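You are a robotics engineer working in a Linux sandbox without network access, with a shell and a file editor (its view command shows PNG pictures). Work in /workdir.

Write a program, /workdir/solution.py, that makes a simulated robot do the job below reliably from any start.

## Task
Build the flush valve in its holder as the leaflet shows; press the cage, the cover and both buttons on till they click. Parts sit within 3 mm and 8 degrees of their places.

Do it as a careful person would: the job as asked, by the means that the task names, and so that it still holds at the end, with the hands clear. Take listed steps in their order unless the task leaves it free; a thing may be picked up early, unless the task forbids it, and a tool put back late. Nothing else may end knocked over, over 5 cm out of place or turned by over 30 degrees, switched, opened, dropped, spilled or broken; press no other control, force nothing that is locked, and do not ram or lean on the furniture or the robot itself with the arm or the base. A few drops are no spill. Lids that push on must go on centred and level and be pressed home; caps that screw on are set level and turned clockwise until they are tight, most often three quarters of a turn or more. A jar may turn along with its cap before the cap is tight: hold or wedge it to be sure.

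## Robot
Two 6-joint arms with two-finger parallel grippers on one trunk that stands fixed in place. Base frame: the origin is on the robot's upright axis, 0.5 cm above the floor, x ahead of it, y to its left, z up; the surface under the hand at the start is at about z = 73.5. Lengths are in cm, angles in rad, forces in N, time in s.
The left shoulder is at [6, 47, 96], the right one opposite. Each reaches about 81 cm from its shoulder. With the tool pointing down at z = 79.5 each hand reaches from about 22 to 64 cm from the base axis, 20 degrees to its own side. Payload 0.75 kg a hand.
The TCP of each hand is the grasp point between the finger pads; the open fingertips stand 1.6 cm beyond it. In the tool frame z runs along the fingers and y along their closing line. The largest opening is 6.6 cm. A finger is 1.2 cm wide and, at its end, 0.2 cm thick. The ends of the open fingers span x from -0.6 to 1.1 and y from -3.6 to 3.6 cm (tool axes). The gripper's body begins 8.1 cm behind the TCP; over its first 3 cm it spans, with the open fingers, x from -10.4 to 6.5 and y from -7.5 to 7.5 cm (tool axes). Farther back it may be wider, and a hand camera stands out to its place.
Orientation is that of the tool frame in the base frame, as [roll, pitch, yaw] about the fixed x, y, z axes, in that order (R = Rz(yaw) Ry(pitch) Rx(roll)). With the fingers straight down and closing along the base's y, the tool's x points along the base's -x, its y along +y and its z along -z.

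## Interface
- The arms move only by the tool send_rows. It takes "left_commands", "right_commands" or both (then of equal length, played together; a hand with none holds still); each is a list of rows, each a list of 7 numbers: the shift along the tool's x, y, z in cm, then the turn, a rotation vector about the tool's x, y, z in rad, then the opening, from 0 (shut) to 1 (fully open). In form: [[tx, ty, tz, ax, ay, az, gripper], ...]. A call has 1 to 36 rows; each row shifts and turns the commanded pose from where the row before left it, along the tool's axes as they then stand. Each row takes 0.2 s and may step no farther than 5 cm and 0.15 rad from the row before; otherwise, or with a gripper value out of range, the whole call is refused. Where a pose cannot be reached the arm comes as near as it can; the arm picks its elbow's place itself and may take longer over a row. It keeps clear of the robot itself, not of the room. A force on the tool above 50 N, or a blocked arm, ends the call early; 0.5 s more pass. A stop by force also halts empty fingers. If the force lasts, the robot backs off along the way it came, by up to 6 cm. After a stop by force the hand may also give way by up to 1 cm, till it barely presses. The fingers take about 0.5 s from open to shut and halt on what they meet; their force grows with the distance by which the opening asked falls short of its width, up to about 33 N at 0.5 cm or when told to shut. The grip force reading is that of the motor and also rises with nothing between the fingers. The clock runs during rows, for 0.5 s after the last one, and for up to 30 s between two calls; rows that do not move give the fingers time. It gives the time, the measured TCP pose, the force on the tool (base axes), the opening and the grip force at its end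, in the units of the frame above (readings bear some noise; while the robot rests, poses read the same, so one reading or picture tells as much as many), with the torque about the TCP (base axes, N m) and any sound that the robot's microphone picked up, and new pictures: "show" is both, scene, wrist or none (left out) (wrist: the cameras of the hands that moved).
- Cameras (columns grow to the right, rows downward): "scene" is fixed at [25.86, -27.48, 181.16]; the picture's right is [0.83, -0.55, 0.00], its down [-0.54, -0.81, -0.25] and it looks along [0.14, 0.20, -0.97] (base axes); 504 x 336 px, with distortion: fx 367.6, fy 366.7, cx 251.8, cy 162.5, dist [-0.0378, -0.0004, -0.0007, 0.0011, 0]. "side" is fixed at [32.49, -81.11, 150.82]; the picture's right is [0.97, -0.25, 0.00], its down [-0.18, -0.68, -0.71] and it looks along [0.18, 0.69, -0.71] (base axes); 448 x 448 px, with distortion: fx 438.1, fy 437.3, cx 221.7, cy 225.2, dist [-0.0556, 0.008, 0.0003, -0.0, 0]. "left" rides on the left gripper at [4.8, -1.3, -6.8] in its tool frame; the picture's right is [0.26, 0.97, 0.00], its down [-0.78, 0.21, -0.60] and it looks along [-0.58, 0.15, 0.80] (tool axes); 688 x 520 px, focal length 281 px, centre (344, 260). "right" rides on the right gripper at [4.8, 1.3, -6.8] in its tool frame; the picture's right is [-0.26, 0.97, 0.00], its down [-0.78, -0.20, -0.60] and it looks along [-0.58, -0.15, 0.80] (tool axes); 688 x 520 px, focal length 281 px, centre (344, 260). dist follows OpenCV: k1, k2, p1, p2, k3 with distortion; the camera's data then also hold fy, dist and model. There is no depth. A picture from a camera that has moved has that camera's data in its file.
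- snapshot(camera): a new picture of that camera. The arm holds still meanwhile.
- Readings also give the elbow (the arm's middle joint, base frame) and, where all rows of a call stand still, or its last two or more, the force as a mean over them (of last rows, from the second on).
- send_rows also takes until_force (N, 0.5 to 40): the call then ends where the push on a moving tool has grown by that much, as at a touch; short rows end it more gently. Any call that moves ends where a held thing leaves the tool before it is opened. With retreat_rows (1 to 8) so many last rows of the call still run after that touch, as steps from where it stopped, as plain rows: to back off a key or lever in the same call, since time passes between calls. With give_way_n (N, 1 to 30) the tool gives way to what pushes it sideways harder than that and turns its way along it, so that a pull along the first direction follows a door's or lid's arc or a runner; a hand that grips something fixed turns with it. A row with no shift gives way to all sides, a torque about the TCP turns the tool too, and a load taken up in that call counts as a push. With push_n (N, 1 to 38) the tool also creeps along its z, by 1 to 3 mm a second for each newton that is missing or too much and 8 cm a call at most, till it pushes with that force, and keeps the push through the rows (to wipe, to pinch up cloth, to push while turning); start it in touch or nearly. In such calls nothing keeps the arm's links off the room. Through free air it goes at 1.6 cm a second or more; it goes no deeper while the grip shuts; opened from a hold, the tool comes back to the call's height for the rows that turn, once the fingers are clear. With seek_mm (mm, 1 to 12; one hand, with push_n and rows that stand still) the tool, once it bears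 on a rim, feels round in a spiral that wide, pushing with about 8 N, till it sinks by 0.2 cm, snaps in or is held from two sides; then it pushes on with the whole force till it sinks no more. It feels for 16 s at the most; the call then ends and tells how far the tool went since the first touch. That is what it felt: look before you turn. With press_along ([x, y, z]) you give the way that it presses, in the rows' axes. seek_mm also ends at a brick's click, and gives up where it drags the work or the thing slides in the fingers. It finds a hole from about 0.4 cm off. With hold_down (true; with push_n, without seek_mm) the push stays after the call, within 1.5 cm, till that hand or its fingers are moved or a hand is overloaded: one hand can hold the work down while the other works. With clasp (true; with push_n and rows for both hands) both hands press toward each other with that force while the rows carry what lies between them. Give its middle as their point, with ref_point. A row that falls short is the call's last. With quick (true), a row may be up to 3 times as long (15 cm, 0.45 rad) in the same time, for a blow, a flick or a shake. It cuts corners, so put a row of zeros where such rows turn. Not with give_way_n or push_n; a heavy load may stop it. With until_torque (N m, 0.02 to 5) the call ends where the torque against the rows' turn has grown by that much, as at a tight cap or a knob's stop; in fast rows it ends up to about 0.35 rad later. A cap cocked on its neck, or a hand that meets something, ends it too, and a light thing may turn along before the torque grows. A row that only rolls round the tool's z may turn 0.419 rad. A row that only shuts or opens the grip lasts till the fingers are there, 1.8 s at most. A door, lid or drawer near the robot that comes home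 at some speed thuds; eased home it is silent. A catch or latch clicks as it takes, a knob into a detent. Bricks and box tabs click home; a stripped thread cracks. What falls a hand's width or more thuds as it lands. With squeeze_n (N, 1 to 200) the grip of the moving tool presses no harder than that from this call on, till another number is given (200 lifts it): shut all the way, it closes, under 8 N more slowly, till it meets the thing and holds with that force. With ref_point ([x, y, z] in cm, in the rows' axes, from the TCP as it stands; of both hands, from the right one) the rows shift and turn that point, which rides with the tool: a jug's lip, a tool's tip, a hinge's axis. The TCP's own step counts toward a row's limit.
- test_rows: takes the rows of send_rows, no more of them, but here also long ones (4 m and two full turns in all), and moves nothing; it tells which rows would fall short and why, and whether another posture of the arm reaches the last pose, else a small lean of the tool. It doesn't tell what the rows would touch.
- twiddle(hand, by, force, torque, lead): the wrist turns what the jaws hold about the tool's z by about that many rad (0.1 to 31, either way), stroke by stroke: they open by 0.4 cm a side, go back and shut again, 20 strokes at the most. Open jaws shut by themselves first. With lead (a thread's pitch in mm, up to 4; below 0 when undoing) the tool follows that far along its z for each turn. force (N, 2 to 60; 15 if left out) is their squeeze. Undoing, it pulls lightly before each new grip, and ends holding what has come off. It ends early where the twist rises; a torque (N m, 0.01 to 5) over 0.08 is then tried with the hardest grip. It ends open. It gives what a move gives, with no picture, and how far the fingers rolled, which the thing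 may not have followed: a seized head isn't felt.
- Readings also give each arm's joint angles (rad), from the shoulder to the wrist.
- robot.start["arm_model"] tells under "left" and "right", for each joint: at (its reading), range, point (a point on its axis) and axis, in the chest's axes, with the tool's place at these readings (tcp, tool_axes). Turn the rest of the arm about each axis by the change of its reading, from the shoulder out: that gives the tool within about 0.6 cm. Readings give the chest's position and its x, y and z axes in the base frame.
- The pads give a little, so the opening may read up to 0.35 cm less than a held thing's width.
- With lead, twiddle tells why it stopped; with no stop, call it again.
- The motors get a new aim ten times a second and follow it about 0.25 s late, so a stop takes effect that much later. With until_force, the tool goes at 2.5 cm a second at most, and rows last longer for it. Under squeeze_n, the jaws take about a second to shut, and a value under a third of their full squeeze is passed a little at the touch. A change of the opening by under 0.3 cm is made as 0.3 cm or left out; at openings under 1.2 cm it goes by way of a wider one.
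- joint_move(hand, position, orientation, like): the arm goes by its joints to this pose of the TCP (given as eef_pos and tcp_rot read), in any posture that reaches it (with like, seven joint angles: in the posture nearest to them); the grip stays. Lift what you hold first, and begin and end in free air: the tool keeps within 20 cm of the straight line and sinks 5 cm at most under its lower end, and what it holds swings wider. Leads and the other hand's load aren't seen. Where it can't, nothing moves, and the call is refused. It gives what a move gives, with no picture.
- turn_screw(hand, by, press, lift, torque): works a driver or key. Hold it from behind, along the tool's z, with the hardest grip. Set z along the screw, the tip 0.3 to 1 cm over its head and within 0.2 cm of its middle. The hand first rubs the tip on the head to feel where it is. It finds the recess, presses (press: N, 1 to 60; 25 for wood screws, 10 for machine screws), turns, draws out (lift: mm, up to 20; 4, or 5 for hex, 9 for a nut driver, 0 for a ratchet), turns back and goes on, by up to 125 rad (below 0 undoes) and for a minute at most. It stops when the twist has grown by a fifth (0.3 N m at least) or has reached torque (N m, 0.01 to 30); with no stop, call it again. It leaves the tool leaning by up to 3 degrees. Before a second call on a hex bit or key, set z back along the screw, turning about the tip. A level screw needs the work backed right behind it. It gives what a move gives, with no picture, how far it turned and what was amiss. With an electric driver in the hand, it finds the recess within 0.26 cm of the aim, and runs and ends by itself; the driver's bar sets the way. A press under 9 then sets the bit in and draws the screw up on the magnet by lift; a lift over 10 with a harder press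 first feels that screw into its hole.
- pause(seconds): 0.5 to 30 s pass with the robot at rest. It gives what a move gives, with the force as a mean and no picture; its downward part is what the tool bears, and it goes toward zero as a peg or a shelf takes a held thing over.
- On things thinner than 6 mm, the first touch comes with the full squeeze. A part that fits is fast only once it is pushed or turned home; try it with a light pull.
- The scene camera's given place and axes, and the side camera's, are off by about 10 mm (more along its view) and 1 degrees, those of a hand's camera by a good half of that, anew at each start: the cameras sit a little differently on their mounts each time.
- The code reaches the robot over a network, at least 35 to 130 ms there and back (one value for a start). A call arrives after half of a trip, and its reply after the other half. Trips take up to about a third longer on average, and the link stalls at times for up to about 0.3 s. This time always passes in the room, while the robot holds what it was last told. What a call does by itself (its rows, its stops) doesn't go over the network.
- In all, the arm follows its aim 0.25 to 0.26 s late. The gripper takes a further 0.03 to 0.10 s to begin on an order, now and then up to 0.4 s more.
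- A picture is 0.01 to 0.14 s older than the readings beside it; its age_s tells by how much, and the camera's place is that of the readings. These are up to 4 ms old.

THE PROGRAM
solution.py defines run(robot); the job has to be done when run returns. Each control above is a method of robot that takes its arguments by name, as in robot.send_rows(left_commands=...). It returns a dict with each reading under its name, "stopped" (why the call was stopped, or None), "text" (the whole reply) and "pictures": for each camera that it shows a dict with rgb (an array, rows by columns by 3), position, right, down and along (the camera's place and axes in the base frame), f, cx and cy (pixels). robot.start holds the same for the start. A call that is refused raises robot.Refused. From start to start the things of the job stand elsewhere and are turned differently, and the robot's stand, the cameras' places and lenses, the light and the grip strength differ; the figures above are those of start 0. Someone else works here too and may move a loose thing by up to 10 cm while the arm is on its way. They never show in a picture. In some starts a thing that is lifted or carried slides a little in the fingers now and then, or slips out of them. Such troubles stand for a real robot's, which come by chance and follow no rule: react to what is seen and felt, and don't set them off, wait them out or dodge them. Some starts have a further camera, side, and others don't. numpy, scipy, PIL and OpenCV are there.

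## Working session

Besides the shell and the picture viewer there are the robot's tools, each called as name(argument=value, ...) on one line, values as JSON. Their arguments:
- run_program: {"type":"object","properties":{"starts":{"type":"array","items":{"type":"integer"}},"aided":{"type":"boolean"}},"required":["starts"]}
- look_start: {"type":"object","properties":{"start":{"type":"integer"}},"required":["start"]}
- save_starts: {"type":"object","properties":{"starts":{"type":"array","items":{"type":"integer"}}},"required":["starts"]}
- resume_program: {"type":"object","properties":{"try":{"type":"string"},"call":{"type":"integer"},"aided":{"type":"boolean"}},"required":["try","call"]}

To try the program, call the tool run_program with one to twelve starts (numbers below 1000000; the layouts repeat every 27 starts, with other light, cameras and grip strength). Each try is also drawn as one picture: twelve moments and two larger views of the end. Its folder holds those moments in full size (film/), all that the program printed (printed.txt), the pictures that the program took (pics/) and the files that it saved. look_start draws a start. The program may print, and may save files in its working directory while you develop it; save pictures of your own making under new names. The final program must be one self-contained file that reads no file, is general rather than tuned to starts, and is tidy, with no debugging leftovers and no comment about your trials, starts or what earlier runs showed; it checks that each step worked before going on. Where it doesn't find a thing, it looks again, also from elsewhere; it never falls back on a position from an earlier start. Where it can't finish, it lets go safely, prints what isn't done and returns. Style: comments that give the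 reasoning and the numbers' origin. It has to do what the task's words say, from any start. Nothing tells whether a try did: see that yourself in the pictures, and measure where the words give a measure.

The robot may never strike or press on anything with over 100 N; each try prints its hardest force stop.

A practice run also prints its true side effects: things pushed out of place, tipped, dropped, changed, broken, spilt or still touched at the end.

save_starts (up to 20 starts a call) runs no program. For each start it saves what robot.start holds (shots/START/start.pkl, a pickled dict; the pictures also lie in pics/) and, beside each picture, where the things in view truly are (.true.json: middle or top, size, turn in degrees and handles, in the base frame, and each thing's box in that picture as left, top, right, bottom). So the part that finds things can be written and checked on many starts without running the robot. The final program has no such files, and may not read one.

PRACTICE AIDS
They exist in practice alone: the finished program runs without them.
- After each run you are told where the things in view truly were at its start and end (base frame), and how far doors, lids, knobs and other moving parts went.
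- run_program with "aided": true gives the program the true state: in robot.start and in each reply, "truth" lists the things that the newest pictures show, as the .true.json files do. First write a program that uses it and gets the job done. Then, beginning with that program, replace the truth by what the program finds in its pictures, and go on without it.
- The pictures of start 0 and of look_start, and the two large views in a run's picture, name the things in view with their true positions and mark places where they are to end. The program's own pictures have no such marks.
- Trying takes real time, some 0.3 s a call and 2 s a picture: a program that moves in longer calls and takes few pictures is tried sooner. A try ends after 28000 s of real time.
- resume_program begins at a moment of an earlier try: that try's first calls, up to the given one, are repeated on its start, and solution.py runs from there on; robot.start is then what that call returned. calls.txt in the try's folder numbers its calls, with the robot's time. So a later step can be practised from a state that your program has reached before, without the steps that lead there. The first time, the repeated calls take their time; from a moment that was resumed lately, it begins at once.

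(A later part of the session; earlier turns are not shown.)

```bash
cd /workdir && cat src/g_sight.py src/h_plan.py
```

```text
from f_world import *  #DEV


# ---------------------------------------------------------------------------
# Reading a picture: following what is known, and recognising what is not.
# ---------------------------------------------------------------------------
def resting_spread(part, T, shift, angle):
    """The doubt about a part on the table: it may be shifted, turned or rolled, but it touches."""
    A = adjoint(inverse(T) @ frame(apply(T, part.shape.middle)))
    rolls = part.folds in (0, 4)
    return A @ spread((shift, shift, 0.02), (0.004, 0.004, angle)) @ A.T + spread(0, UP * angle * rolls)


def muted(hue):
    """Cameras differ most in how strong a strong colour comes out, so those are all made alike."""
    return unit(hue) * 0.7 * np.tanh(length(hue) / 0.7)


class Sight:
    """What one picture adds to the world."""

    def __init__(self, world, picture, side):
        self.world, self.picture, self.side, self.camera = world, picture, side, side + " camera"
        self.readings = [(side, world.joints[side], world.gap[side]) for side in SHOULDER]
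        self.fits, self.seen, self.riddles = {}, set(), []

    def again(self):
        """Takes the world's arms back to the moment of this picture, to read it anew."""
        for reading in self.readings:
            self.world.read_arm(*reading)
        return Sight(self.world, self.picture, self.side)

    def read(self, search=False, fingers=False):
        if fingers:
            # The mount is least sure along the view, where an error isn't a mere shift of the outline.
            along = self.world.value[self.camera][:3, 2]
            self.follow(self.side, [np.r_[along * depth, 0, 0, 0, 0] for depth in (0, -0.8, 0.8)])
        self.review()
        if search:
            self.search()

    def solids(self, without=()):
        back = inverse(self.world.pose(self.camera))
        return [(shape, back @ T, scale) for name, (shape, T, scale) in self.world.solids().items()
                if name not in without]

    def fit(self, name, shape, others, step=np.zeros(7)):
        world = self.world
        T, J = world.seen_from(self.camera, name)
        # Only what lies near the line of sight can hide it or stand behind it.
        line = apply(T, shape.middle)
        others = [(s, P, scale) for s, P, scale in others
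                  if length(np.cross(apply(P, s.middle), unit(line)))
                  < s.radius + 2 + 1.3 * shape.radius * length(apply(P, s.middle)) / length(line)]
        solid = shape, T, 1 if name in SHOULDER else world.scale
        return Fit(self.picture, solid, others, world.pose(self.camera)[2, :3], J @ world.cov @ J.T, step)

    def accept(self, name, fit):
        self.world.learn(self.world.seen_from(self.camera, name)[1], fit)
        self.seen.add(name)
        self.fits[name] = fit

    def follow(self, name, steps=(np.zeros(7),)):
        """Refines a known pose, starting from each of some guesses. Gives the best fit, taken or not."""
        shape = SHAPES.get(name) or hand_shapes(self.world.gap[name])[0]
        others = self.solids({name} | self.world.missing)
        fit = max((self.fit(name, shape, others, step) for step in steps), key=lambda f: f.merit)
        # An outline laid on the wrong edges seldom finds 0.4 of its own; the right ones give 0.6 to 0.9.
        if fit.merit > (0.6 if name in self.world.missing else 0.4):
            self.accept(name, fit)
        return fit

    def review(self):
        """Follows all known things, those that look largest first. Loose ones that fail to show go missing."""
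        world = self.world
        eye = world.pose(self.camera)[:3, 3]
        for name in sorted(world.things, key=lambda n: length(world.pose(n)[:3, 3] - eye) / SHAPES[n].radius):
            self.fits[name] = fit = self.follow(name)
            if name in self.seen:
                world.missing.discard(name)
            elif world.loose(name) and fit.amount > 40 and fit.support < 0.25 and length(fit.solid[1][:3, 3]) < 45:
                world.missing.add(name)

    def choose(self, name, values, doubt):
        """Tries a part at each of some poses in its parent and takes the best, if it shows clearly."""
        world, others, merits = self.world, self.solids({name} | self.world.missing), []
        for T in values:
            world.put("guess", T, doubt, world.parent[name])
            merits.append(self.fit("guess", SHAPES[name], others).merit)
        note("choose", name, np.array(merits) * 10)  #DEV
        if max(merits) > 0.5:
            world.put(name, values[np.argmax(merits)], doubt, world.parent[name])
            self.follow(name)
        return max(merits) > 0.5

    def confirm(self, part):
        """A close look before a loose part is taken. From afar, buttons and their faces are easily mixed up."""
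        world = self.world
        if part.boxy and part.name not in world.missing:
            T = world.pose(part.name)
            level = T[:3, np.abs(T[2, :3]).argmin()]
            rivals = []
            for rest, yaw in itertools.product(part.rests, np.arctan2(level[1], level[0]) + np.arange(4) * 90 * DEG):
                rival = part.resting(rot_z(yaw) @ rest, apply(T, part.shape.middle * world.scale), world.scale)
                if length(offset(T, part.turned_like(rival, T))[3:]) > 0.5:
                    world.put("guess", rival, resting_spread(part, rival, 0.3, 8 * DEG))
                    rivals.append((self.fit("guess", part.shape, self.solids({part.name} | world.missing)).merit, rival))
            merit, rival = max(rivals, key=lambda pair: pair[0])
            note("confirm", self.fits[part.name].merit, merit, tilt_of(T) / DEG, tilt_of(rival) / DEG)  #DEV
            if merit > self.fits[part.name].merit + 0.02:
                self.enter(part.name, rival, world.missing)
        if self.fits[part.name].merit < 0.45 and self.fits[part.name].amount > 40:
            world.missing.add(part.name)

    def ground(self):
        """The rays of every second pixel, where they meet the table's plane, and which do so in reach."""
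        C = self.world.pose(self.camera)
        columns, rows = np.meshgrid(*(np.arange(0, n, 2) for n in self.picture.size))
        rays = self.picture.rays(np.c_[columns.ravel(), rows.ravel()]).reshape(*rows.shape, 3)
        way = rays @ C[:3, :3].T
        spots = C[:3, 3] + way * C[2, 3] / np.maximum(-way[..., 2:], 1e-3)
        near = np.min([length(spots[..., :2] - T[:2, 3]) for T in SHOULDER.values()], 0) < 85
        return rays, spots, near & (length(spots - C[:3, 3]) < 70) & (spots[..., 0] > 10)

    def colours(self):
        """For every second pixel: log colour, the table's colour there, and whether the robot hides it."""
        rays, spots, near = self.ground
        robot = first_hit(self.solids(PARTS), rays.reshape(-1, 3))[1].reshape(near.shape) >= 0
        robot = cv2.dilate(robot.astype(np.uint8), np.ones((5, 5))) > 0
        image = np.log(cv2.GaussianBlur(self.picture.rgb.astype(np.float32), (0, 0), 1)[::2, ::2] + 8) @ OPPONENT.T
        # Most of what is in reach is bare table; its shade drifts slowly over the picture.
        usable = near & ~robot
        middle = usable & (np.abs(spots[..., 0] - 45) < 22)
        table = np.zeros_like(image) + np.median(image[middle if middle.any() else ~robot], 0)
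        for tolerance in (0.07, 0.05, 0.04):
            step = image - table
            bare = (usable & (length(step[..., 1:]) < tolerance) & (np.abs(step[..., 0]) < 0.35)).astype(np.float32)
            table += (cv2.GaussianBlur(step * bare[..., None], (0, 0), 10)
                      / (cv2.GaussianBlur(bare, (0, 0), 10)[..., None] + 0.01))
        return image, table, robot

    def covered(self):
        """Which pixels aren't bare table. A shadow darkens the table but keeps its hue."""
        image, table, _ = self.colours
        step = image - table
        contrast = np.max([length(step[..., 1:]) / 0.075, step[..., 0] / 0.3, step[..., 0] / -0.8], 0)
        # The blurred fringe of a strong colour doesn't count.
        return contrast > np.maximum(1, 0.35 * cv2.dilate(contrast, np.ones((3, 3))))

    def backdrop(self):
        """Which pixels show something far wider than any part: the leaflet, the floor, a wall."""
        rays, spots, _ = self.ground
        labels = cv2.connectedComponents((~self.covered & ~self.colours[2]).astype(np.uint8))[1]
        wide = (labels == 0) | (np.bincount(labels.ravel())[labels] < 1500)
        depth = length(spots - self.world.pose(self.camera)[:3, 3]) / length(rays)
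        # A disc of this radius (in pixels of the half-size picture) is too wide for the holder.
        radius = 7.0 * self.picture.f / 2 / np.minimum(depth, 60)
        cores = cv2.distanceTransform(wide.astype(np.uint8), cv2.DIST_L2, 5) > radius
        return wide & (cv2.distanceTransform((~cores).astype(np.uint8), cv2.DIST_L2, 5) < radius + 2)

    def blobs(self, known):
        """The patches that are neither table, robot nor one of the known things; the largest first."""
        rays, spots, near = self.ground
        others = self.solids([name for name in self.world.solids() if name not in known])
        hidden = (first_hit(others, rays.reshape(-1, 3))[1] >= 0).reshape(near.shape)
        hidden = self.colours[2] | (cv2.dilate(hidden.astype(np.uint8), np.ones((3, 3))) > 0)
        mask = cv2.morphologyEx((self.covered & ~hidden & ~self.backdrop).astype(np.uint8), cv2.MORPH_CLOSE, np.ones((3, 3)))
        labels = cv2.connectedComponents(mask)[1]
        rim = mask > cv2.erode(mask, np.ones((3, 3)), borderValue=0)
        cut = rim & (cv2.dilate(hidden.astype(np.uint8), np.ones((3, 3)), borderValue=1) > 0)
        merged = rim & (cv2.dilate(self.backdrop.astype(np.uint8), np.ones((3, 3))) > 0)
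        eye, found = self.world.pose(self.camera)[:3, 3], []
        for label in np.flatnonzero(np.bincount(labels.ravel())[1:] > 15) + 1:
            blob = labels == label
            # Its size square to the line of sight: from a button's end face up to the holder, in cm2.
            area = np.sum((length(spots[blob] - eye) * 2 / self.picture.f) ** 2 / length(rays[blob]) ** 3)
            if (near[blob].mean() > 0.5 and 1.5 < area < 400 and cut[blob].sum() < 0.15 * rim[blob].sum()
                    and merged[blob].sum() < 0.33 * rim[blob].sum()):
                found.append((area, blob))
        return [blob for _, blob in sorted(found, key=lambda pair: -pair[0])], hidden

    def outline_match(self, part, R, blob, hidden):
        """Lays a part, turned by R, under a blob. Gives the overlap of the outlines, and the pose."""
        C, scale = self.world.pose(self.camera), self.world.scale
        cells = np.argwhere(blob)[:, ::-1]
        # A coarse grid over the blob and as much again round it.
        half = np.ptp(cells, axis=0).max() * 0.8 + 3
        steps = np.linspace(-half, half, 32)
        grid = np.stack(np.meshgrid(steps, steps), -1).reshape(-1, 2) + (cells.min(0) + cells.max(0)) / 2
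        index = tuple(np.clip(np.round(grid).astype(int), 0, np.array(blob.shape[::-1]) - 1).T[::-1])
        shown = self.picture.holds(2 * grid, 0) & ~hidden[index]
        before_backdrop = shown & self.backdrop[index]
        shown &= ~before_backdrop
        inside, rays = blob[index] & shown, self.picture.rays(2 * grid)
        height = apply(part.resting(R, UP, scale), part.shape.middle * scale)[2]

        def spot_under(cell):
            way = C[:3, :3] @ self.picture.rays(2 * cell[None])[0]
            return C[:3, 3] + way * (height - C[2, 3]) / min(way[2], -1e-3)

        spot = target = spot_under(cells.mean(0))
        for _ in range(5 if before_backdrop.any() else 2):
            T = part.resting(R, spot, scale)
            hit = first_hit([(part.shape, inverse(C) @ T, scale)], rays)[1] == 0
            if not 0.4 < np.sum(hit & shown) / max(inside.sum(), 1) < 3:
                return 0.0, T
            spot = spot + target - spot_under(grid[hit & shown].mean(0))
        # What is hidden counts half against the match.
        return np.sum(hit & inside) / (np.sum((hit & shown) | inside) + 0.5 * np.sum(hit & ~shown & ~before_backdrop)), T

    def recognise(self, blob, hidden, names):
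        """The likeliest part and pose for a blob, as (score, name, pose)."""
        image, table, _ = self.colours
        brightness = np.percentile((image - table)[blob][:, 0], 70) + np.log(BACKDROP).mean()
        hue = muted(np.median(image[blob][:, 1:], 0))
        rough = []
        for name in names:
            part = PARTS[name]
            colour = OPPONENT @ part.shape.colour
            odd = np.hypot(length(hue - muted(colour[1:])), (brightness - colour[0]) * (0.1 if part.shape.shiny else 0.3))
            for k, rest in enumerate(part.rests if odd < 0.42 else ()):
                upright = abs(rest[2, 2]) > 0.999
                period = 2 * np.pi / ((part.folds or 18) if upright else 1 + part.reversible)
                tries = []
                for yaw in np.arange(0, period - 1e-6, 20 * DEG):
                    if len(tries) < 5 or any(overlap for overlap, _ in tries):
                        tries.append(self.outline_match(part, rot_z(yaw) @ rest, blob, hidden))
                # Things stand upright more often than not.
                rough += [(overlap - odd - 0.1 * (k > 0), name, T) for overlap, T in tries if overlap > 0.45]
        rough.sort(key=lambda entry: -entry[0])
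        found, others = [(0, None, None)], self.solids(names)
        for score, name, T in rough[:16]:
            if score > max(rough[0][0] - 0.2, 0.3):
                self.world.put("guess", T, resting_spread(PARTS[name], T, 0.3, 12 * DEG))
                found.append((0.5 * score + self.fit("guess", SHAPES[name], others).merit, name, T))
        return max(found, key=lambda entry: entry[0])

    def search(self):
        """Looks for the missing parts among what the known ones don't explain."""
        world = self.world
        tried = []
        while world.missing:
            unseen = [name for name in PARTS if name in world.missing or world.loose(name) and name not in self.seen]
            blobs, hidden = self.blobs([name for name in world.things if name not in unseen])
            for blob in blobs:
                if any(np.sum(blob & old) > 0.8 * np.sum(blob | old) for old in tried):
                    continue
                tried.append(blob)
                score, name, T = self.recognise(blob, hidden, unseen)
                # Right guesses score 1 to 1.3. A part believed to lie elsewhere needs a better score than it had.
                if score > 0.95 and (name in world.missing or score > world.trust[name] + 0.05):
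                    self.enter(name, T, unseen)
                    world.trust[name] = score
                    world.missing.discard(name)
                    break
                spots = self.ground[1][blob]
                self.riddles.append(spots[length(spots - world.pose(self.camera)[:3, 3]).argmin()])
            else:
                return

    def enter(self, name, T, unseen):
        """Enters a new find. Its place came from this picture, so it says nothing about the camera's."""
        world = self.world
        world.put(name, T, resting_spread(PARTS[name], T, 0.3, 12 * DEG))
        fit = self.fit(name, SHAPES[name], self.solids({name, *unseen}))
        world.put(name, T, resting_spread(PARTS[name], T, 1.2, 12 * DEG))
        world.loosen(name, resting_spread(PARTS[name], T, 10, 0))
        J = world.seen_from(self.camera, name)[1]
        fit.pull = np.linalg.solve(np.eye(7) + fit.information @ (J @ world.cov @ J.T + fit.slack),
                                   fit.information @ fit.step + fit.pull)
        self.accept(name, fit)
from g_sight import *  #DEV


# ---------------------------------------------------------------------------
# Planning: which hand takes a part how, where it changes its grip, from where
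# the other hand watches, and the way through the air.
# ---------------------------------------------------------------------------
OTHER = {"left": "right", "right": "left"}
# Costs are in the units of strain(); setting a part down and taking it again is worth this many.
REGRIP = 2.0
# The line of sight, in a hand's camera, through the half of its picture that the fingers leave free.
BESIDE_FINGERS = unit(np.array([0, -0.42, 1]))
Move = collections.namedtuple("Move", "side grip end final")


def crowding(distance, least, ample):
    """0 with ample room, 1 at the least that will do, infinite below."""
    return np.where(distance < least, np.inf, (np.maximum(ample - distance, 0) / (ample - least)) ** 2)


def backed_off(T, share=1.0):
    """A tool pose on the way to or from a grip: up, and back along the fingers."""
    return raised(T @ frame(-4 * share * UP), 3 * share)


def lowest(poses, points):
    """The heights of a frame's points over the table, for a stack of its poses."""
    return poses[..., 2, :3] @ points.T + poses[..., 2, 3:]


class Planner:
    def __init__(self, world):
        self.world = world
        self.table = []

    def obstacles(self, without=()):
        """Surface points of the things that aren't in a hand."""
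        world = self.world
        return np.concatenate([np.empty((0, 3))] + [
            apply(world.pose(name), SHAPES[name].skin * world.scale) for name in world.things
            if name not in without and world.parent[name] not in SHOULDER])

    def arm_points(self, side):
        return np.concatenate([apply(T, shape.skin) for name, (shape, T, _) in self.world.solids().items()
                               if name.startswith(side) or self.world.parent.get(name) == side]
                              + [apply(self.world.pose(side), hand_shapes(WIDEST)[2].corners)])

    def arm_gaps(self, side, goal):
        """How far hand and forearm stay from the other arm, at each step of the direct way to some joint angles."""
        world, other = self.world, self.arm_points(OTHER[side])
        links = [world.pose(side + " shoulder") @ F for F in joint_frames(np.linspace(world.joints[side], goal, 15))]
        return np.minimum(hand_shapes(WIDEST)[2].distance(links[5], other), LINK.distance(links[2], other))

    def grips(self, part):
        """The tool in the part's frame, for each azimuth and tilt."""
        return frame(part.grip_point * self.world.scale, leaning(AZIMUTHS, TILTS)) @ frame(part.aside * self.world.scale - PAD)

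    def opening(self, half_width):
        return min(2 * half_width * self.world.scale + 1.8, WIDEST)

    @functools.lru_cache(maxsize=None)
    def grip_costs(self, part):
        """Infinite where anything but the pads would touch the part."""
        costs, grips = np.full(AZIMUTHS.shape, np.inf), self.grips(part)
        square = np.abs(wrap(AZIMUTHS, 90 * DEG)) < DEG
        for half_width in np.unique(part.half_widths):
            these = (part.half_widths == half_width) & (square | (not part.boxy))
            hand = hand_shapes(2 * half_width * self.world.scale + 0.6)[2]
            costs[these] = np.where(hand.distance(grips[these], part.shape.skin * self.world.scale) > 0.22, 0, np.inf)
        return costs

    def reach_costs(self, side, part, pose, obstacles=None, heights=(0.0,)):
        """The cost of each grip on a part at a pose, and at heights above it."""
        tools = pose @ self.grips(part)
        costs = self.grip_costs(part) + np.max(
            [strain(self.world.joints_for(side, T)) for T in (tools, raised(tools, heights[-1]), backed_off(tools))], 0)
        # With the camera on top the hand hides the work from the other one.
        costs += 0.5 * (tools[..., 2, 0] > 0.2)
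        for half_width in np.unique(part.half_widths):
            hand = hand_shapes(self.opening(half_width))[2]
            these = (part.half_widths == half_width) & np.isfinite(costs)
            # Only the fingertips may come close to the table.
            room = lowest(tools[these], hand.corners) + np.where(hand.corners[:, 2] > 1, 0.7, 0)
            costs[these] += crowding(room.min(-1), 0.8, 1.0) * 0.1 + crowding(room[:, 16:].min(-1), 0.8, 3)
            these &= np.isfinite(costs)
            if obstacles is not None and these.any():
                near = obstacles[length(obstacles - pose[:3, 3]) < 26]
                shut = hand_shapes(2 * half_width * self.world.scale)[2]
                room = ([shut.distance(raised(tools[these], h), near) for h in heights]
                        + [hand.distance(backed_off(raised(tools[these], heights[0]), s), near) for s in (0, 0.4, 1)])
                costs[these] += 2 * crowding(np.min(room, 0), 0.3, 2.5)
        return costs

    def free_spots(self, part):
        """Roomy places on the table to set a part down: near either arm, and between them."""
        spots = np.stack(np.meshgrid(np.arange(26, 56, 2.0), np.arange(-40, 41, 2.0)), -1).reshape(-1, 2)
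        known = ConvexHull(self.table).equations
        spots = spots[np.max(spots @ known[:, :2].T + known[:, 2], 1) < 0]
        others = self.obstacles((part.name,))[::3, :2]
        room = np.array([length(others - spot).min() for spot in spots])
        room -= length((part.shape.skin - part.shape.middle)[:, :2]).max()
        picks = {int(np.argmax(np.minimum(room, 7) - 0.25 * length(spots - wish) - 99 * (room < 2)))
                 for wish in ((30, 0), (36, 12), (36, -12), (38, 26), (38, -26))}
        return spots[[k for k in picks if room[k] >= 2]]

    def next_move(self, part, goal, penalties):
        """The first leg of the cheapest way to the goal: side, grip, and where that leg ends.

        It ends at the goal itself, or where the part is set down to be taken differently.
        """
        world, sides = self.world, list(SHOULDER)
        obstacles = self.obstacles((part.name,))

        def costs(pose, *more):
            return np.array([self.reach_costs(side, part, pose, *more) for side in sides])

        if part.reversible:
            # Of a lying part's two like ends, the one nearer to the robot is to go up.
            T = world.pose(part.name)
            nearest = min((S[:3, 3] for S in SHOULDER.values()), key=lambda p: length(p - T[:3, 3]))
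            if T[:3, 2] @ (nearest - T[:3, 3]) < 0:
                world.relabel(part.name, about(part.shape.middle * world.scale, rot_x(np.pi)))
        start = costs(world.pose(part.name), obstacles) + penalties
        # Fitting needs more care than fetching. Turns that leave the part looking the same will do.
        exact = 1.5 * costs(goal, obstacles, np.linspace(0.8, part.entries[0] + 2.5, 3))
        turns = np.arange(0, len(AZIMUTHS), len(AZIMUTHS) // (part.folds or len(AZIMUTHS)))
        turned = np.array([np.roll(exact, -k, 1) for k in turns])
        stops = []
        if np.min(start + turned.min(0)) > start.min() + exact.min() + REGRIP or not np.isfinite(start.min()):
            upright = tilt_of(world.pose(part.name)) < 0.3
            stops = [part.resting(rot_z(yaw) @ rest, spot, world.scale) for spot in self.free_spots(part)
                     for rest in part.rests[:1 if upright else None] for yaw in np.arange(12) * 30 * DEG]
        tables, checked = [costs(T) for T in stops], set()
        while True:
            # Cost to go for each grip, over up to three stops; obstacles are only checked on the best route.
            layers = [turned.min(0)]
            for _ in range(3 if stops else 0):
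                layers.append(np.min([c + np.min(c + layers[-1]) + REGRIP for c in tables], 0))
            depth, *grip = np.unravel_index(np.argmin(start + layers), np.shape(layers))
            first = grip = tuple(grip)
            if not np.isfinite(start[first] + layers[depth][first]):
                return None
            route = []
            for layer in layers[:depth][::-1]:
                route.append(int(np.argmin([c[grip] + np.min(c + layer) for c in tables])))
                grip = np.unravel_index(np.argmin(tables[route[-1]] + layer), layer.shape)
            if checked.issuperset(route):
                break
            for k in set(route) - checked:
                tables[k] = costs(stops[k], obstacles)
            checked.update(route)
        note("plan", part.name, sides[first[0]], "tilt", round(TILTS[first[1:]] / DEG), "stops", depth, "costs", start[first], layers[depth][first])  #DEV
        end = stops[route[0]] if route else goal @ frame(R=rot_z(AZIMUTHS[turns[turned[(slice(None), *first)].argmin()], 0]))
        return Move(sides[first[0]], first[1:], end, not route)

    def refuge(self, side, part):
        """Where on the table a hand can put the part that it holds; upright if that can be done."""
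        world, hand = self.world, hand_shapes(self.world.gap[side] + 1.8)[2]
        poses = np.array([part.resting(rot_z(yaw) @ rest @ rot_z(spin), spot, world.scale)
                          for spot in self.free_spots(part) for rest in part.rests
                          for yaw in np.arange(12) * 30 * DEG for spin in part.spins])
        tools = poses @ inverse(world.value[part.name])
        room = np.minimum(hand.distance(tools, self.obstacles()), lowest(tools, hand.corners).min(-1) + 0.4)
        costs = strain(world.joints_for(side, tools)) + crowding(room, 0.4, 2.5) + 3 * tilt_of(poses)
        return poses[costs.argmin()]

    def vantage(self, side, point, ray, distances, slopes, busy=(), watched=None):
        """A tool pose from which the hand's camera sees a point along one of its rays.

        slopes are the tool's tilts to try, in degrees; busy are poses that the other hand will take.
        """
        world = self.world
        slopes = np.multiply(slopes, DEG)
        bearing = np.arctan2(*(point - world.pose(side + " shoulder")[:3, 3])[1::-1])
        azimuth, tilt, distance = (a.ravel() for a in np.meshgrid(bearing + np.arange(-75, 76, 15) * DEG, slopes, distances))
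        mount = world.value[side + " camera"]
        tools = frame(point, leaning(azimuth, tilt)) @ frame(-mount[:3, 3] - np.outer(distance, mount[:3, :3] @ ray))
        hand = hand_shapes(WIDEST)[2]
        costs = strain(world.joints_for(side, tools)) + 0.1 * distance + 0.5 * np.abs(tilt - slopes[0])
        costs += crowding(np.minimum(hand.distance(tools, self.obstacles()), lowest(tools, hand.corners).min(-1)), 2.5, 5)
        solids = [solid for name, solid in world.solids().items() if name in PARTS and world.loose(name)]
        if len(busy):
            costs += crowding(hand.distance(tools, np.concatenate([apply(T, hand.skin) for T in busy])), 4, 7)
            # Two views tell most when they cross squarely.
            costs += 1.5 * (unit(tools[:, :2, 1]) @ unit(busy[0][:2, 1])) ** 2
            solids += [(shape, busy[0], 1) for shape in hand_shapes(world.gap[OTHER[side]])[:2]]
        for k in np.flatnonzero(np.isfinite(costs)) if watched is not None else ():
            back = inverse(tools[k] @ mount)
            costs[k] += 4 * np.mean(first_hit([(s, back @ T, scale) for s, T, scale in solids], apply(back, watched))[0] < 0.9)
        return tools[costs.argmin()] if np.isfinite(costs.min()) else None

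    def way(self, side, goal):
        """Joint angles from here to a goal: all joints turn evenly, and the shoulder lifts the hand over things."""
        world, start = self.world, self.world.joints[side]
        count = 3 + int(np.max(np.abs(goal - start) * (60, 60, 45, 15, 20, 10)) / 2.5)
        lifts = np.arange(16) * 0.04
        q = np.linspace(start, goal, count)[:, None] - np.outer(lifts, np.eye(6)[1])
        tools = world.tool_at(side, q.reshape(-1, 6))
        things, arm = self.obstacles(), self.arm_points(OTHER[side])
        bodies = [(hand_shapes(max(world.gap[side], 0))[2], tools)]
        for name in world.things:
            if world.parent[name] == side:
                skin = SHAPES[name].skin * world.scale
                bodies.append((Shape(BLACK, blocks=[block(*zip(skin.min(0), skin.max(0)))]), tools @ world.value[name]))
        room = np.min([[shape.distance(T, things), shape.distance(T, arm) - 1, lowest(T, shape.corners).min(-1)]
                       for shape, T in bodies], (0, 1)).reshape(count, -1)
        toll = 1 + lifts + 3 * np.maximum(3.5 - room, 0) ** 3
        # Cheapest path through the grid of progress and lift; climbing passes every lift on the way.
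        level = np.arange(len(lifts))
        total, choices = np.where(level == 0, 0, np.inf), []
        for column in toll:
            summed = np.cumsum(column) - column / 2
            options = total + np.abs(summed[:, None] - summed) + (column[:, None] + column) / 2
            choices.append(options.argmin(1))
            total = options.min(1)
        cells, leave = [], 0
        for k in range(count - 1, -1, -1):
            enter = choices[k][leave]
            cells += [(k, j) for j in np.linspace(leave, enter, abs(enter - leave) + 1).astype(int)]
            leave = enter
        index = tuple(np.transpose(cells[::-1]))
        return q[index], room[index][1:-1].min()
```

```bash
cd /workdir && cat src/i_arm.py src/j_scout.py
```

```text
from h_plan import *  #DEV


# ---------------------------------------------------------------------------
# Driving an arm. Its joints are soft and stick, so it is steered by joint.
# ---------------------------------------------------------------------------
# From moving the empty arm to and fro: a joint sags for each cm of its lever, and only
# turns once its aim leads by its friction, which also grows with the lever.
SAG_PER_CM, FRICTION_PER_CM = 0.023 * DEG, 0.013 * DEG
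FRICTION = np.array([0.28, 0.05, 0.1, 0.15, 0.08, 0.28]) * DEG
# N cm per rad, from pressing on a fixed surface.
STIFFNESS = np.array([7600, 26500, 22700, 5000, 10500, 5000])


class Setback(Exception):
    """A step didn't work out; the part in question is tried again from a fresh look."""


class Blocked(Setback):
    """A move can't be made; nothing has moved."""


class Arm:
    def __init__(self, robot, planner, arms, side):
        self.robot, self.planner, self.arms, self.side = robot, planner, arms, side
        self.world = world = planner.world
        self.clicked = False
        self.read(robot.start)
        self.aim, self.opening = self.q + SAG_PER_CM * levers(self.q), 1.0
        # lean: which way each joint bears against its friction (-1 to 1); drift: the lead left unexplained.
        self.lean, self.drift = np.zeros(6), np.zeros(6)
        self.mount = inverse(self.reading(robot.start, side)) @ Picture(robot.start["pictures"][side]).given
        # The description gives about 5 mm, more along the view, and half a degree.
        world.put(side + " camera", self.mount, spread((0.35, 0.35, 0.7), 0.4 * DEG), side)

    @property
    def q(self):
        return self.world.joints[self.side]

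    @property
    def pose(self):
        return self.world.pose(self.side)

    @property
    def gap(self):
        return self.world.gap[self.side]

    @property
    def other(self):
        return self.arms[OTHER[self.side]]

    @property
    def held(self):
        return next((name for name in PARTS if self.world.parent[name] == self.side), None)

    @staticmethod
    def reading(reply, side):
        return frame(reply[side + "_eef_pos"], Rotation.from_euler("xyz", reply[side + "_tcp_rot"]).as_matrix())

    def read(self, reply):
        self.reply = reply
        self.clicked |= any(sound in str(reply.get("heard")) for sound in ("snap", "click"))
        for side, shoulder in SHOULDER.items():
            self.world.read_arm(side, joints_for(inverse(shoulder) @ self.reading(reply, side)),
                                reply[side + "_finger_gap"])

    def play(self, aims, **options):
        """Sends one row for each set of joint aims."""
        for first in range(0, len(aims), 36):
            poses = tool_at(np.vstack([self.aim, aims[first:first + 36]]))
            rows = [[*offset(A, B).tolist(), self.opening] for A, B in zip(poses, poses[1:])]
            self.read(self.robot.send_rows(**{self.side + "_commands": rows}, **options))
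            self.aim = aims[first:first + 36][-1]
            if self.reply["stopped"] or length((tool_at(self.q) - poses[-1])[:3, 3]) > 9:
                self.aim, self.lean, self.drift = self.q, np.zeros(6), np.zeros(6)
                raise Setback(f"the {self.side} arm was stopped ({self.reply['stopped']})")

    def drive(self, path, pace, **options):
        """Goes through joint aims at up to pace cm a row, easing in and out."""
        path = np.vstack([self.aim, path])
        knots = np.linspace(0, len(path) - 1, 4 * len(path))
        path = np.transpose([np.interp(knots, np.arange(len(path)), joint) for joint in path.T])
        poses = tool_at(path)
        steps = inverse(poses[:-1]) @ poses[1:]
        # Effort is counted in rows; 0.12 rad keeps a row inside the limit of 0.15.
        effort = np.r_[0, np.cumsum(1e-6 + np.max([length(steps[:, :3, 3]) / pace, length(rotvec_of(steps[:, :3, :3])) / 0.12,
                                                   np.abs(np.diff(path, axis=0)).max(1) / 0.22], 0))]
        count = int(np.ceil(effort[-1] + min(effort[-1], 2)))
        speed = np.minimum(3, np.minimum(np.arange(count) + 1, count - np.arange(count)))
        marks = np.cumsum(speed) / speed.sum() * effort[-1]
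        self.play(np.transpose([np.interp(marks, effort, joint) for joint in path.T]), **options)

    def follow(self, path, pace, push=None, **options):
        """Brings the joints through these angles by aiming ahead of them.

        With push the tool is expected to touch something, and bears down with that many newtons.
        """
        path = np.vstack([self.q, path])
        sag, friction = SAG_PER_CM * levers(path), FRICTION + FRICTION_PER_CM * np.abs(levers(path))
        aims = path + sag + self.drift
        for k in range(1, len(path)):
            self.lean = np.clip(self.lean + 6 * (path[k] - path[k - 1]) / friction[k], -1, 1)
            aims[k] += self.lean * friction[k]
        if push:
            aims -= push * (adjoint(frame(-PAD)) @ jacobian(self.q))[:3].T @ self.pose[2, :3] / STIFFNESS
        self.drive(aims[1:], pace, **options)
        if push is None:
            lead = self.aim - self.q - sag[-1]
            felt = np.clip((lead - self.drift + 4 * (self.q - path[0])) / friction[-1], -1, 1)
            self.lean = np.where(np.ptp(path, axis=0) < DEG, felt, self.lean)
            # Each move also has a scatter of its own, so only half of what is seen is put down to drift.
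            self.drift += 0.5 * (lead - self.lean * friction[-1] - self.drift)

    def joints_for(self, T):
        q = self.world.joints_for(self.side, T)
        if np.any(np.minimum(q - LOWEST, HIGHEST - q) < -np.array([5, 1, 12, 5, 8, 5]) * DEG):
            raise Blocked(f"the {self.side} arm can't reach there")
        return q

    def slide(self, T, pace=1.0, **options):
        """Moves the tool in a straight line."""
        here = self.pose
        way = offset(here, T)
        shares = np.linspace(0, 1, 2 + int(length(way[:3]) / 0.3))[1:]
        self.follow(self.joints_for(np.array([here @ nudge(s * way) for s in shares])), pace, **options)

    def settle(self, T, point=PAD, within=0.07, tries=5):
        """Nudges the arm until a point of the tool frame is where the pose T puts it; height counts less."""
        for k in range(tries):
            miss = apply(T, point) - apply(self.pose, point)
            if length(miss * (1, 1, 0.3)) < within:
                break
            # Going back up a little would only turn the shoulder's great friction round.
            self.slide(raised(T, -np.clip(miss[2], 0, 2 * within)), 3.0)
        note("   settle", k, miss * 10, offset(self.pose, T)[3:] / DEG, "drift", self.drift / DEG)  #DEV

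    def move_to(self, T, margin=10):
        """Goes through the air. The other arm, if idle, makes way when it is within margin of the goal."""
        q = self.joints_for(T)
        gaps = self.planner.arm_gaps(self.side, q)
        if margin and not self.other.held and (gaps.min() < 2.5 or gaps[-1] < margin):
            self.other.park()
        path, room = self.planner.way(self.side, q)
        if room < 1.5: note("travel room", room)  #DEV
        if room < 0.2:
            raise Blocked(f"the {self.side} arm's way is blocked")
        self.follow(path, 3.0 if self.held else 4.5)

    def park(self):
        """Draws the hand back high before its own shoulder."""
        self.move_to(frame(SHOULDER[self.side][:3, 3] * (1, 0.9, 0) + (24, 0, 28), leaning(0, 5 * DEG)), margin=0)

    def set_gap(self, gap, **options):
        self.opening = float(np.clip(gap / WIDEST, 0, 1))
        self.play(np.array([self.aim]), **options)

    def look(self, search=False, fingers=False):
        """Takes a picture and learns what it can from it."""
        picture = Picture(self.robot.snapshot(camera=self.side)["pictures"][self.side])
        # The arm creeps on for a moment after a move; the picture's own place is the newest reading.
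        tool = inverse(SHOULDER[self.side]) @ picture.given @ inverse(self.mount)
        self.world.read_arm(self.side, joints_for(tool), self.gap)
        sight = Sight(self.world, picture, self.side)
        sight.read(search, fingers)
        return sight

    def check_hold(self, shift, angle):
        """Sees how the held part sits. It may have slid between the pads and pivoted round their closing line."""
        world, name = self.world, self.held
        if self.gap < 0.3:
            raise Setback("it has left the fingers")
        before = world.value[name]
        A = adjoint(inverse(before) @ frame(PAD))
        world.loosen(name, A @ spread((shift, shift / 3, shift), (angle / 2, angle, angle / 2)) @ A.T)
        sight = self.look()
        if sight.fits[name].merit < 0.5:
            world.put(name, before, A @ spread((0.3, 0.05, 0.3), (2 * DEG, 12 * DEG, 2 * DEG)) @ A.T, self.side)
            fit = sight.follow(name, [np.r_[A @ (x, 0, z, 0, pivot * DEG, 0), 0] for pivot in (0, -12, 12, -24, 24)
                                      for x, z in ((0, 0), (0, 0.6), (0.5, 0.2), (-0.5, 0.2))])
            note("refit in hand", fit.support, fit.surprise)  #DEV
            if fit.merit <= 0.4:
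                raise Setback("it doesn't show clearly in the hand")
        change = offset(before, world.value[name]) / np.repeat([.1, DEG], 3)  #DEV
        if np.abs(change).max() > 1.2: note("in hand change", change, self.gap)  #DEV

    def let_go(self, parent):
        """Opens the fingers and backs the hand away; the part rides on parent from now on."""
        self.world.hand_over(self.held, parent)
        self.set_gap(self.gap + 1.8)
        self.slide(backed_off(self.pose), 1.2)
from i_arm import *  #DEV


# ---------------------------------------------------------------------------
# Finding the parts with the hands' cameras.
# ---------------------------------------------------------------------------
# Tool places 30 cm over the table (x, and y to the arm's own side) with the azimuth toward
# the middle and the tilt, in degrees. The first four cover what an arm can reach, and
# differ enough in posture to tell its joints' errors apart.
LOOKOUTS = ((33, 17, 48, 25), (36, 38, -8, 14), (48, 16, 15, 15), (25, 24, 5, 0),
            (50, 40, 75, 20), (22, 46, 5, 0), (26, 8, 75, 0), (53, 44, -5, 15))


class Scout:
    def __init__(self, world, planner, arms):
        self.world, self.planner, self.arms = world, planner, arms

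    def lookouts(self, rows):
        for x, y, azimuth, tilt in rows:
            for side, arm in self.arms.items():
                outward = np.sign(SHOULDER[side][1, 3])
                yield arm, frame((x, outward * y, 30), leaning(-outward * azimuth * DEG, tilt * DEG))

    def survey(self, start):
        """Finds the parts and, from how they shift between the views, the errors of arms and cameras."""
        world = self.world
        sights = [Sight(world, Picture(start["pictures"][side]), side) for side in SHOULDER]
        for sight in sights:
            sight.read(search=True, fingers=True)
        for arm, T in self.lookouts(LOOKOUTS[:4]):
            # The fingers show how the camera is mounted, best at more than one opening.
            arm.opening = 0.4 if len(sights) < 4 else 1.0
            arm.move_to(T)
            sights.append(arm.look(search=True, fingers=True))
        # The first pictures were read with arms that were some degrees off, so all are read again.
        for search in (True, False):
            world.start_over()
            for sight in sights:
                sight.again().read(search, fingers=True)
        self.planner.table = [world.pose(name)[:2, 3] for name in world.things + list(SHOULDER)]

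    def closer(self, point, distance):
        """Views of a spot on the table from each arm that can give one, the nearer arm first."""
        for side in sorted(SHOULDER, key=lambda s: length(SHOULDER[s][:3, 3] - point)):
            T = self.planner.vantage(side, point * (1, 1, 0), BESIDE_FINGERS, (distance, distance + 6), (10, 0, 20, 30))
            if T is not None:
                yield self.arms[side], T

    def viewpoints(self, names, riddles):
        """Round where the parts last were, then over the whole table, then close at what was left unexplained."""
        for name in names & set(self.world.things):
            yield from self.closer(self.world.pose(name)[:3, 3], 28)
        yield from self.lookouts(LOOKOUTS[::-1])
        spots = np.reshape(riddles, (-1, 3))
        for _ in range(4):
            if len(spots):
                near = length(spots[:, None] - spots) < 5
                near = near[near.sum(1).argmax()]
                yield from self.closer(spots[near].mean(0), 22)
                spots = spots[~near]

    def find(self, names):
        """Looks from one place after another until none of these parts is missing; tells whether so."""
        riddles = []
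        for arm, T in self.viewpoints(names & self.world.missing, riddles):
            if not names & self.world.missing:
                break
            with contextlib.suppress(Blocked):
                arm.opening = 1.0
                arm.move_to(T)
                riddles += arm.look(search=True).riddles
        return not names & self.world.missing
```

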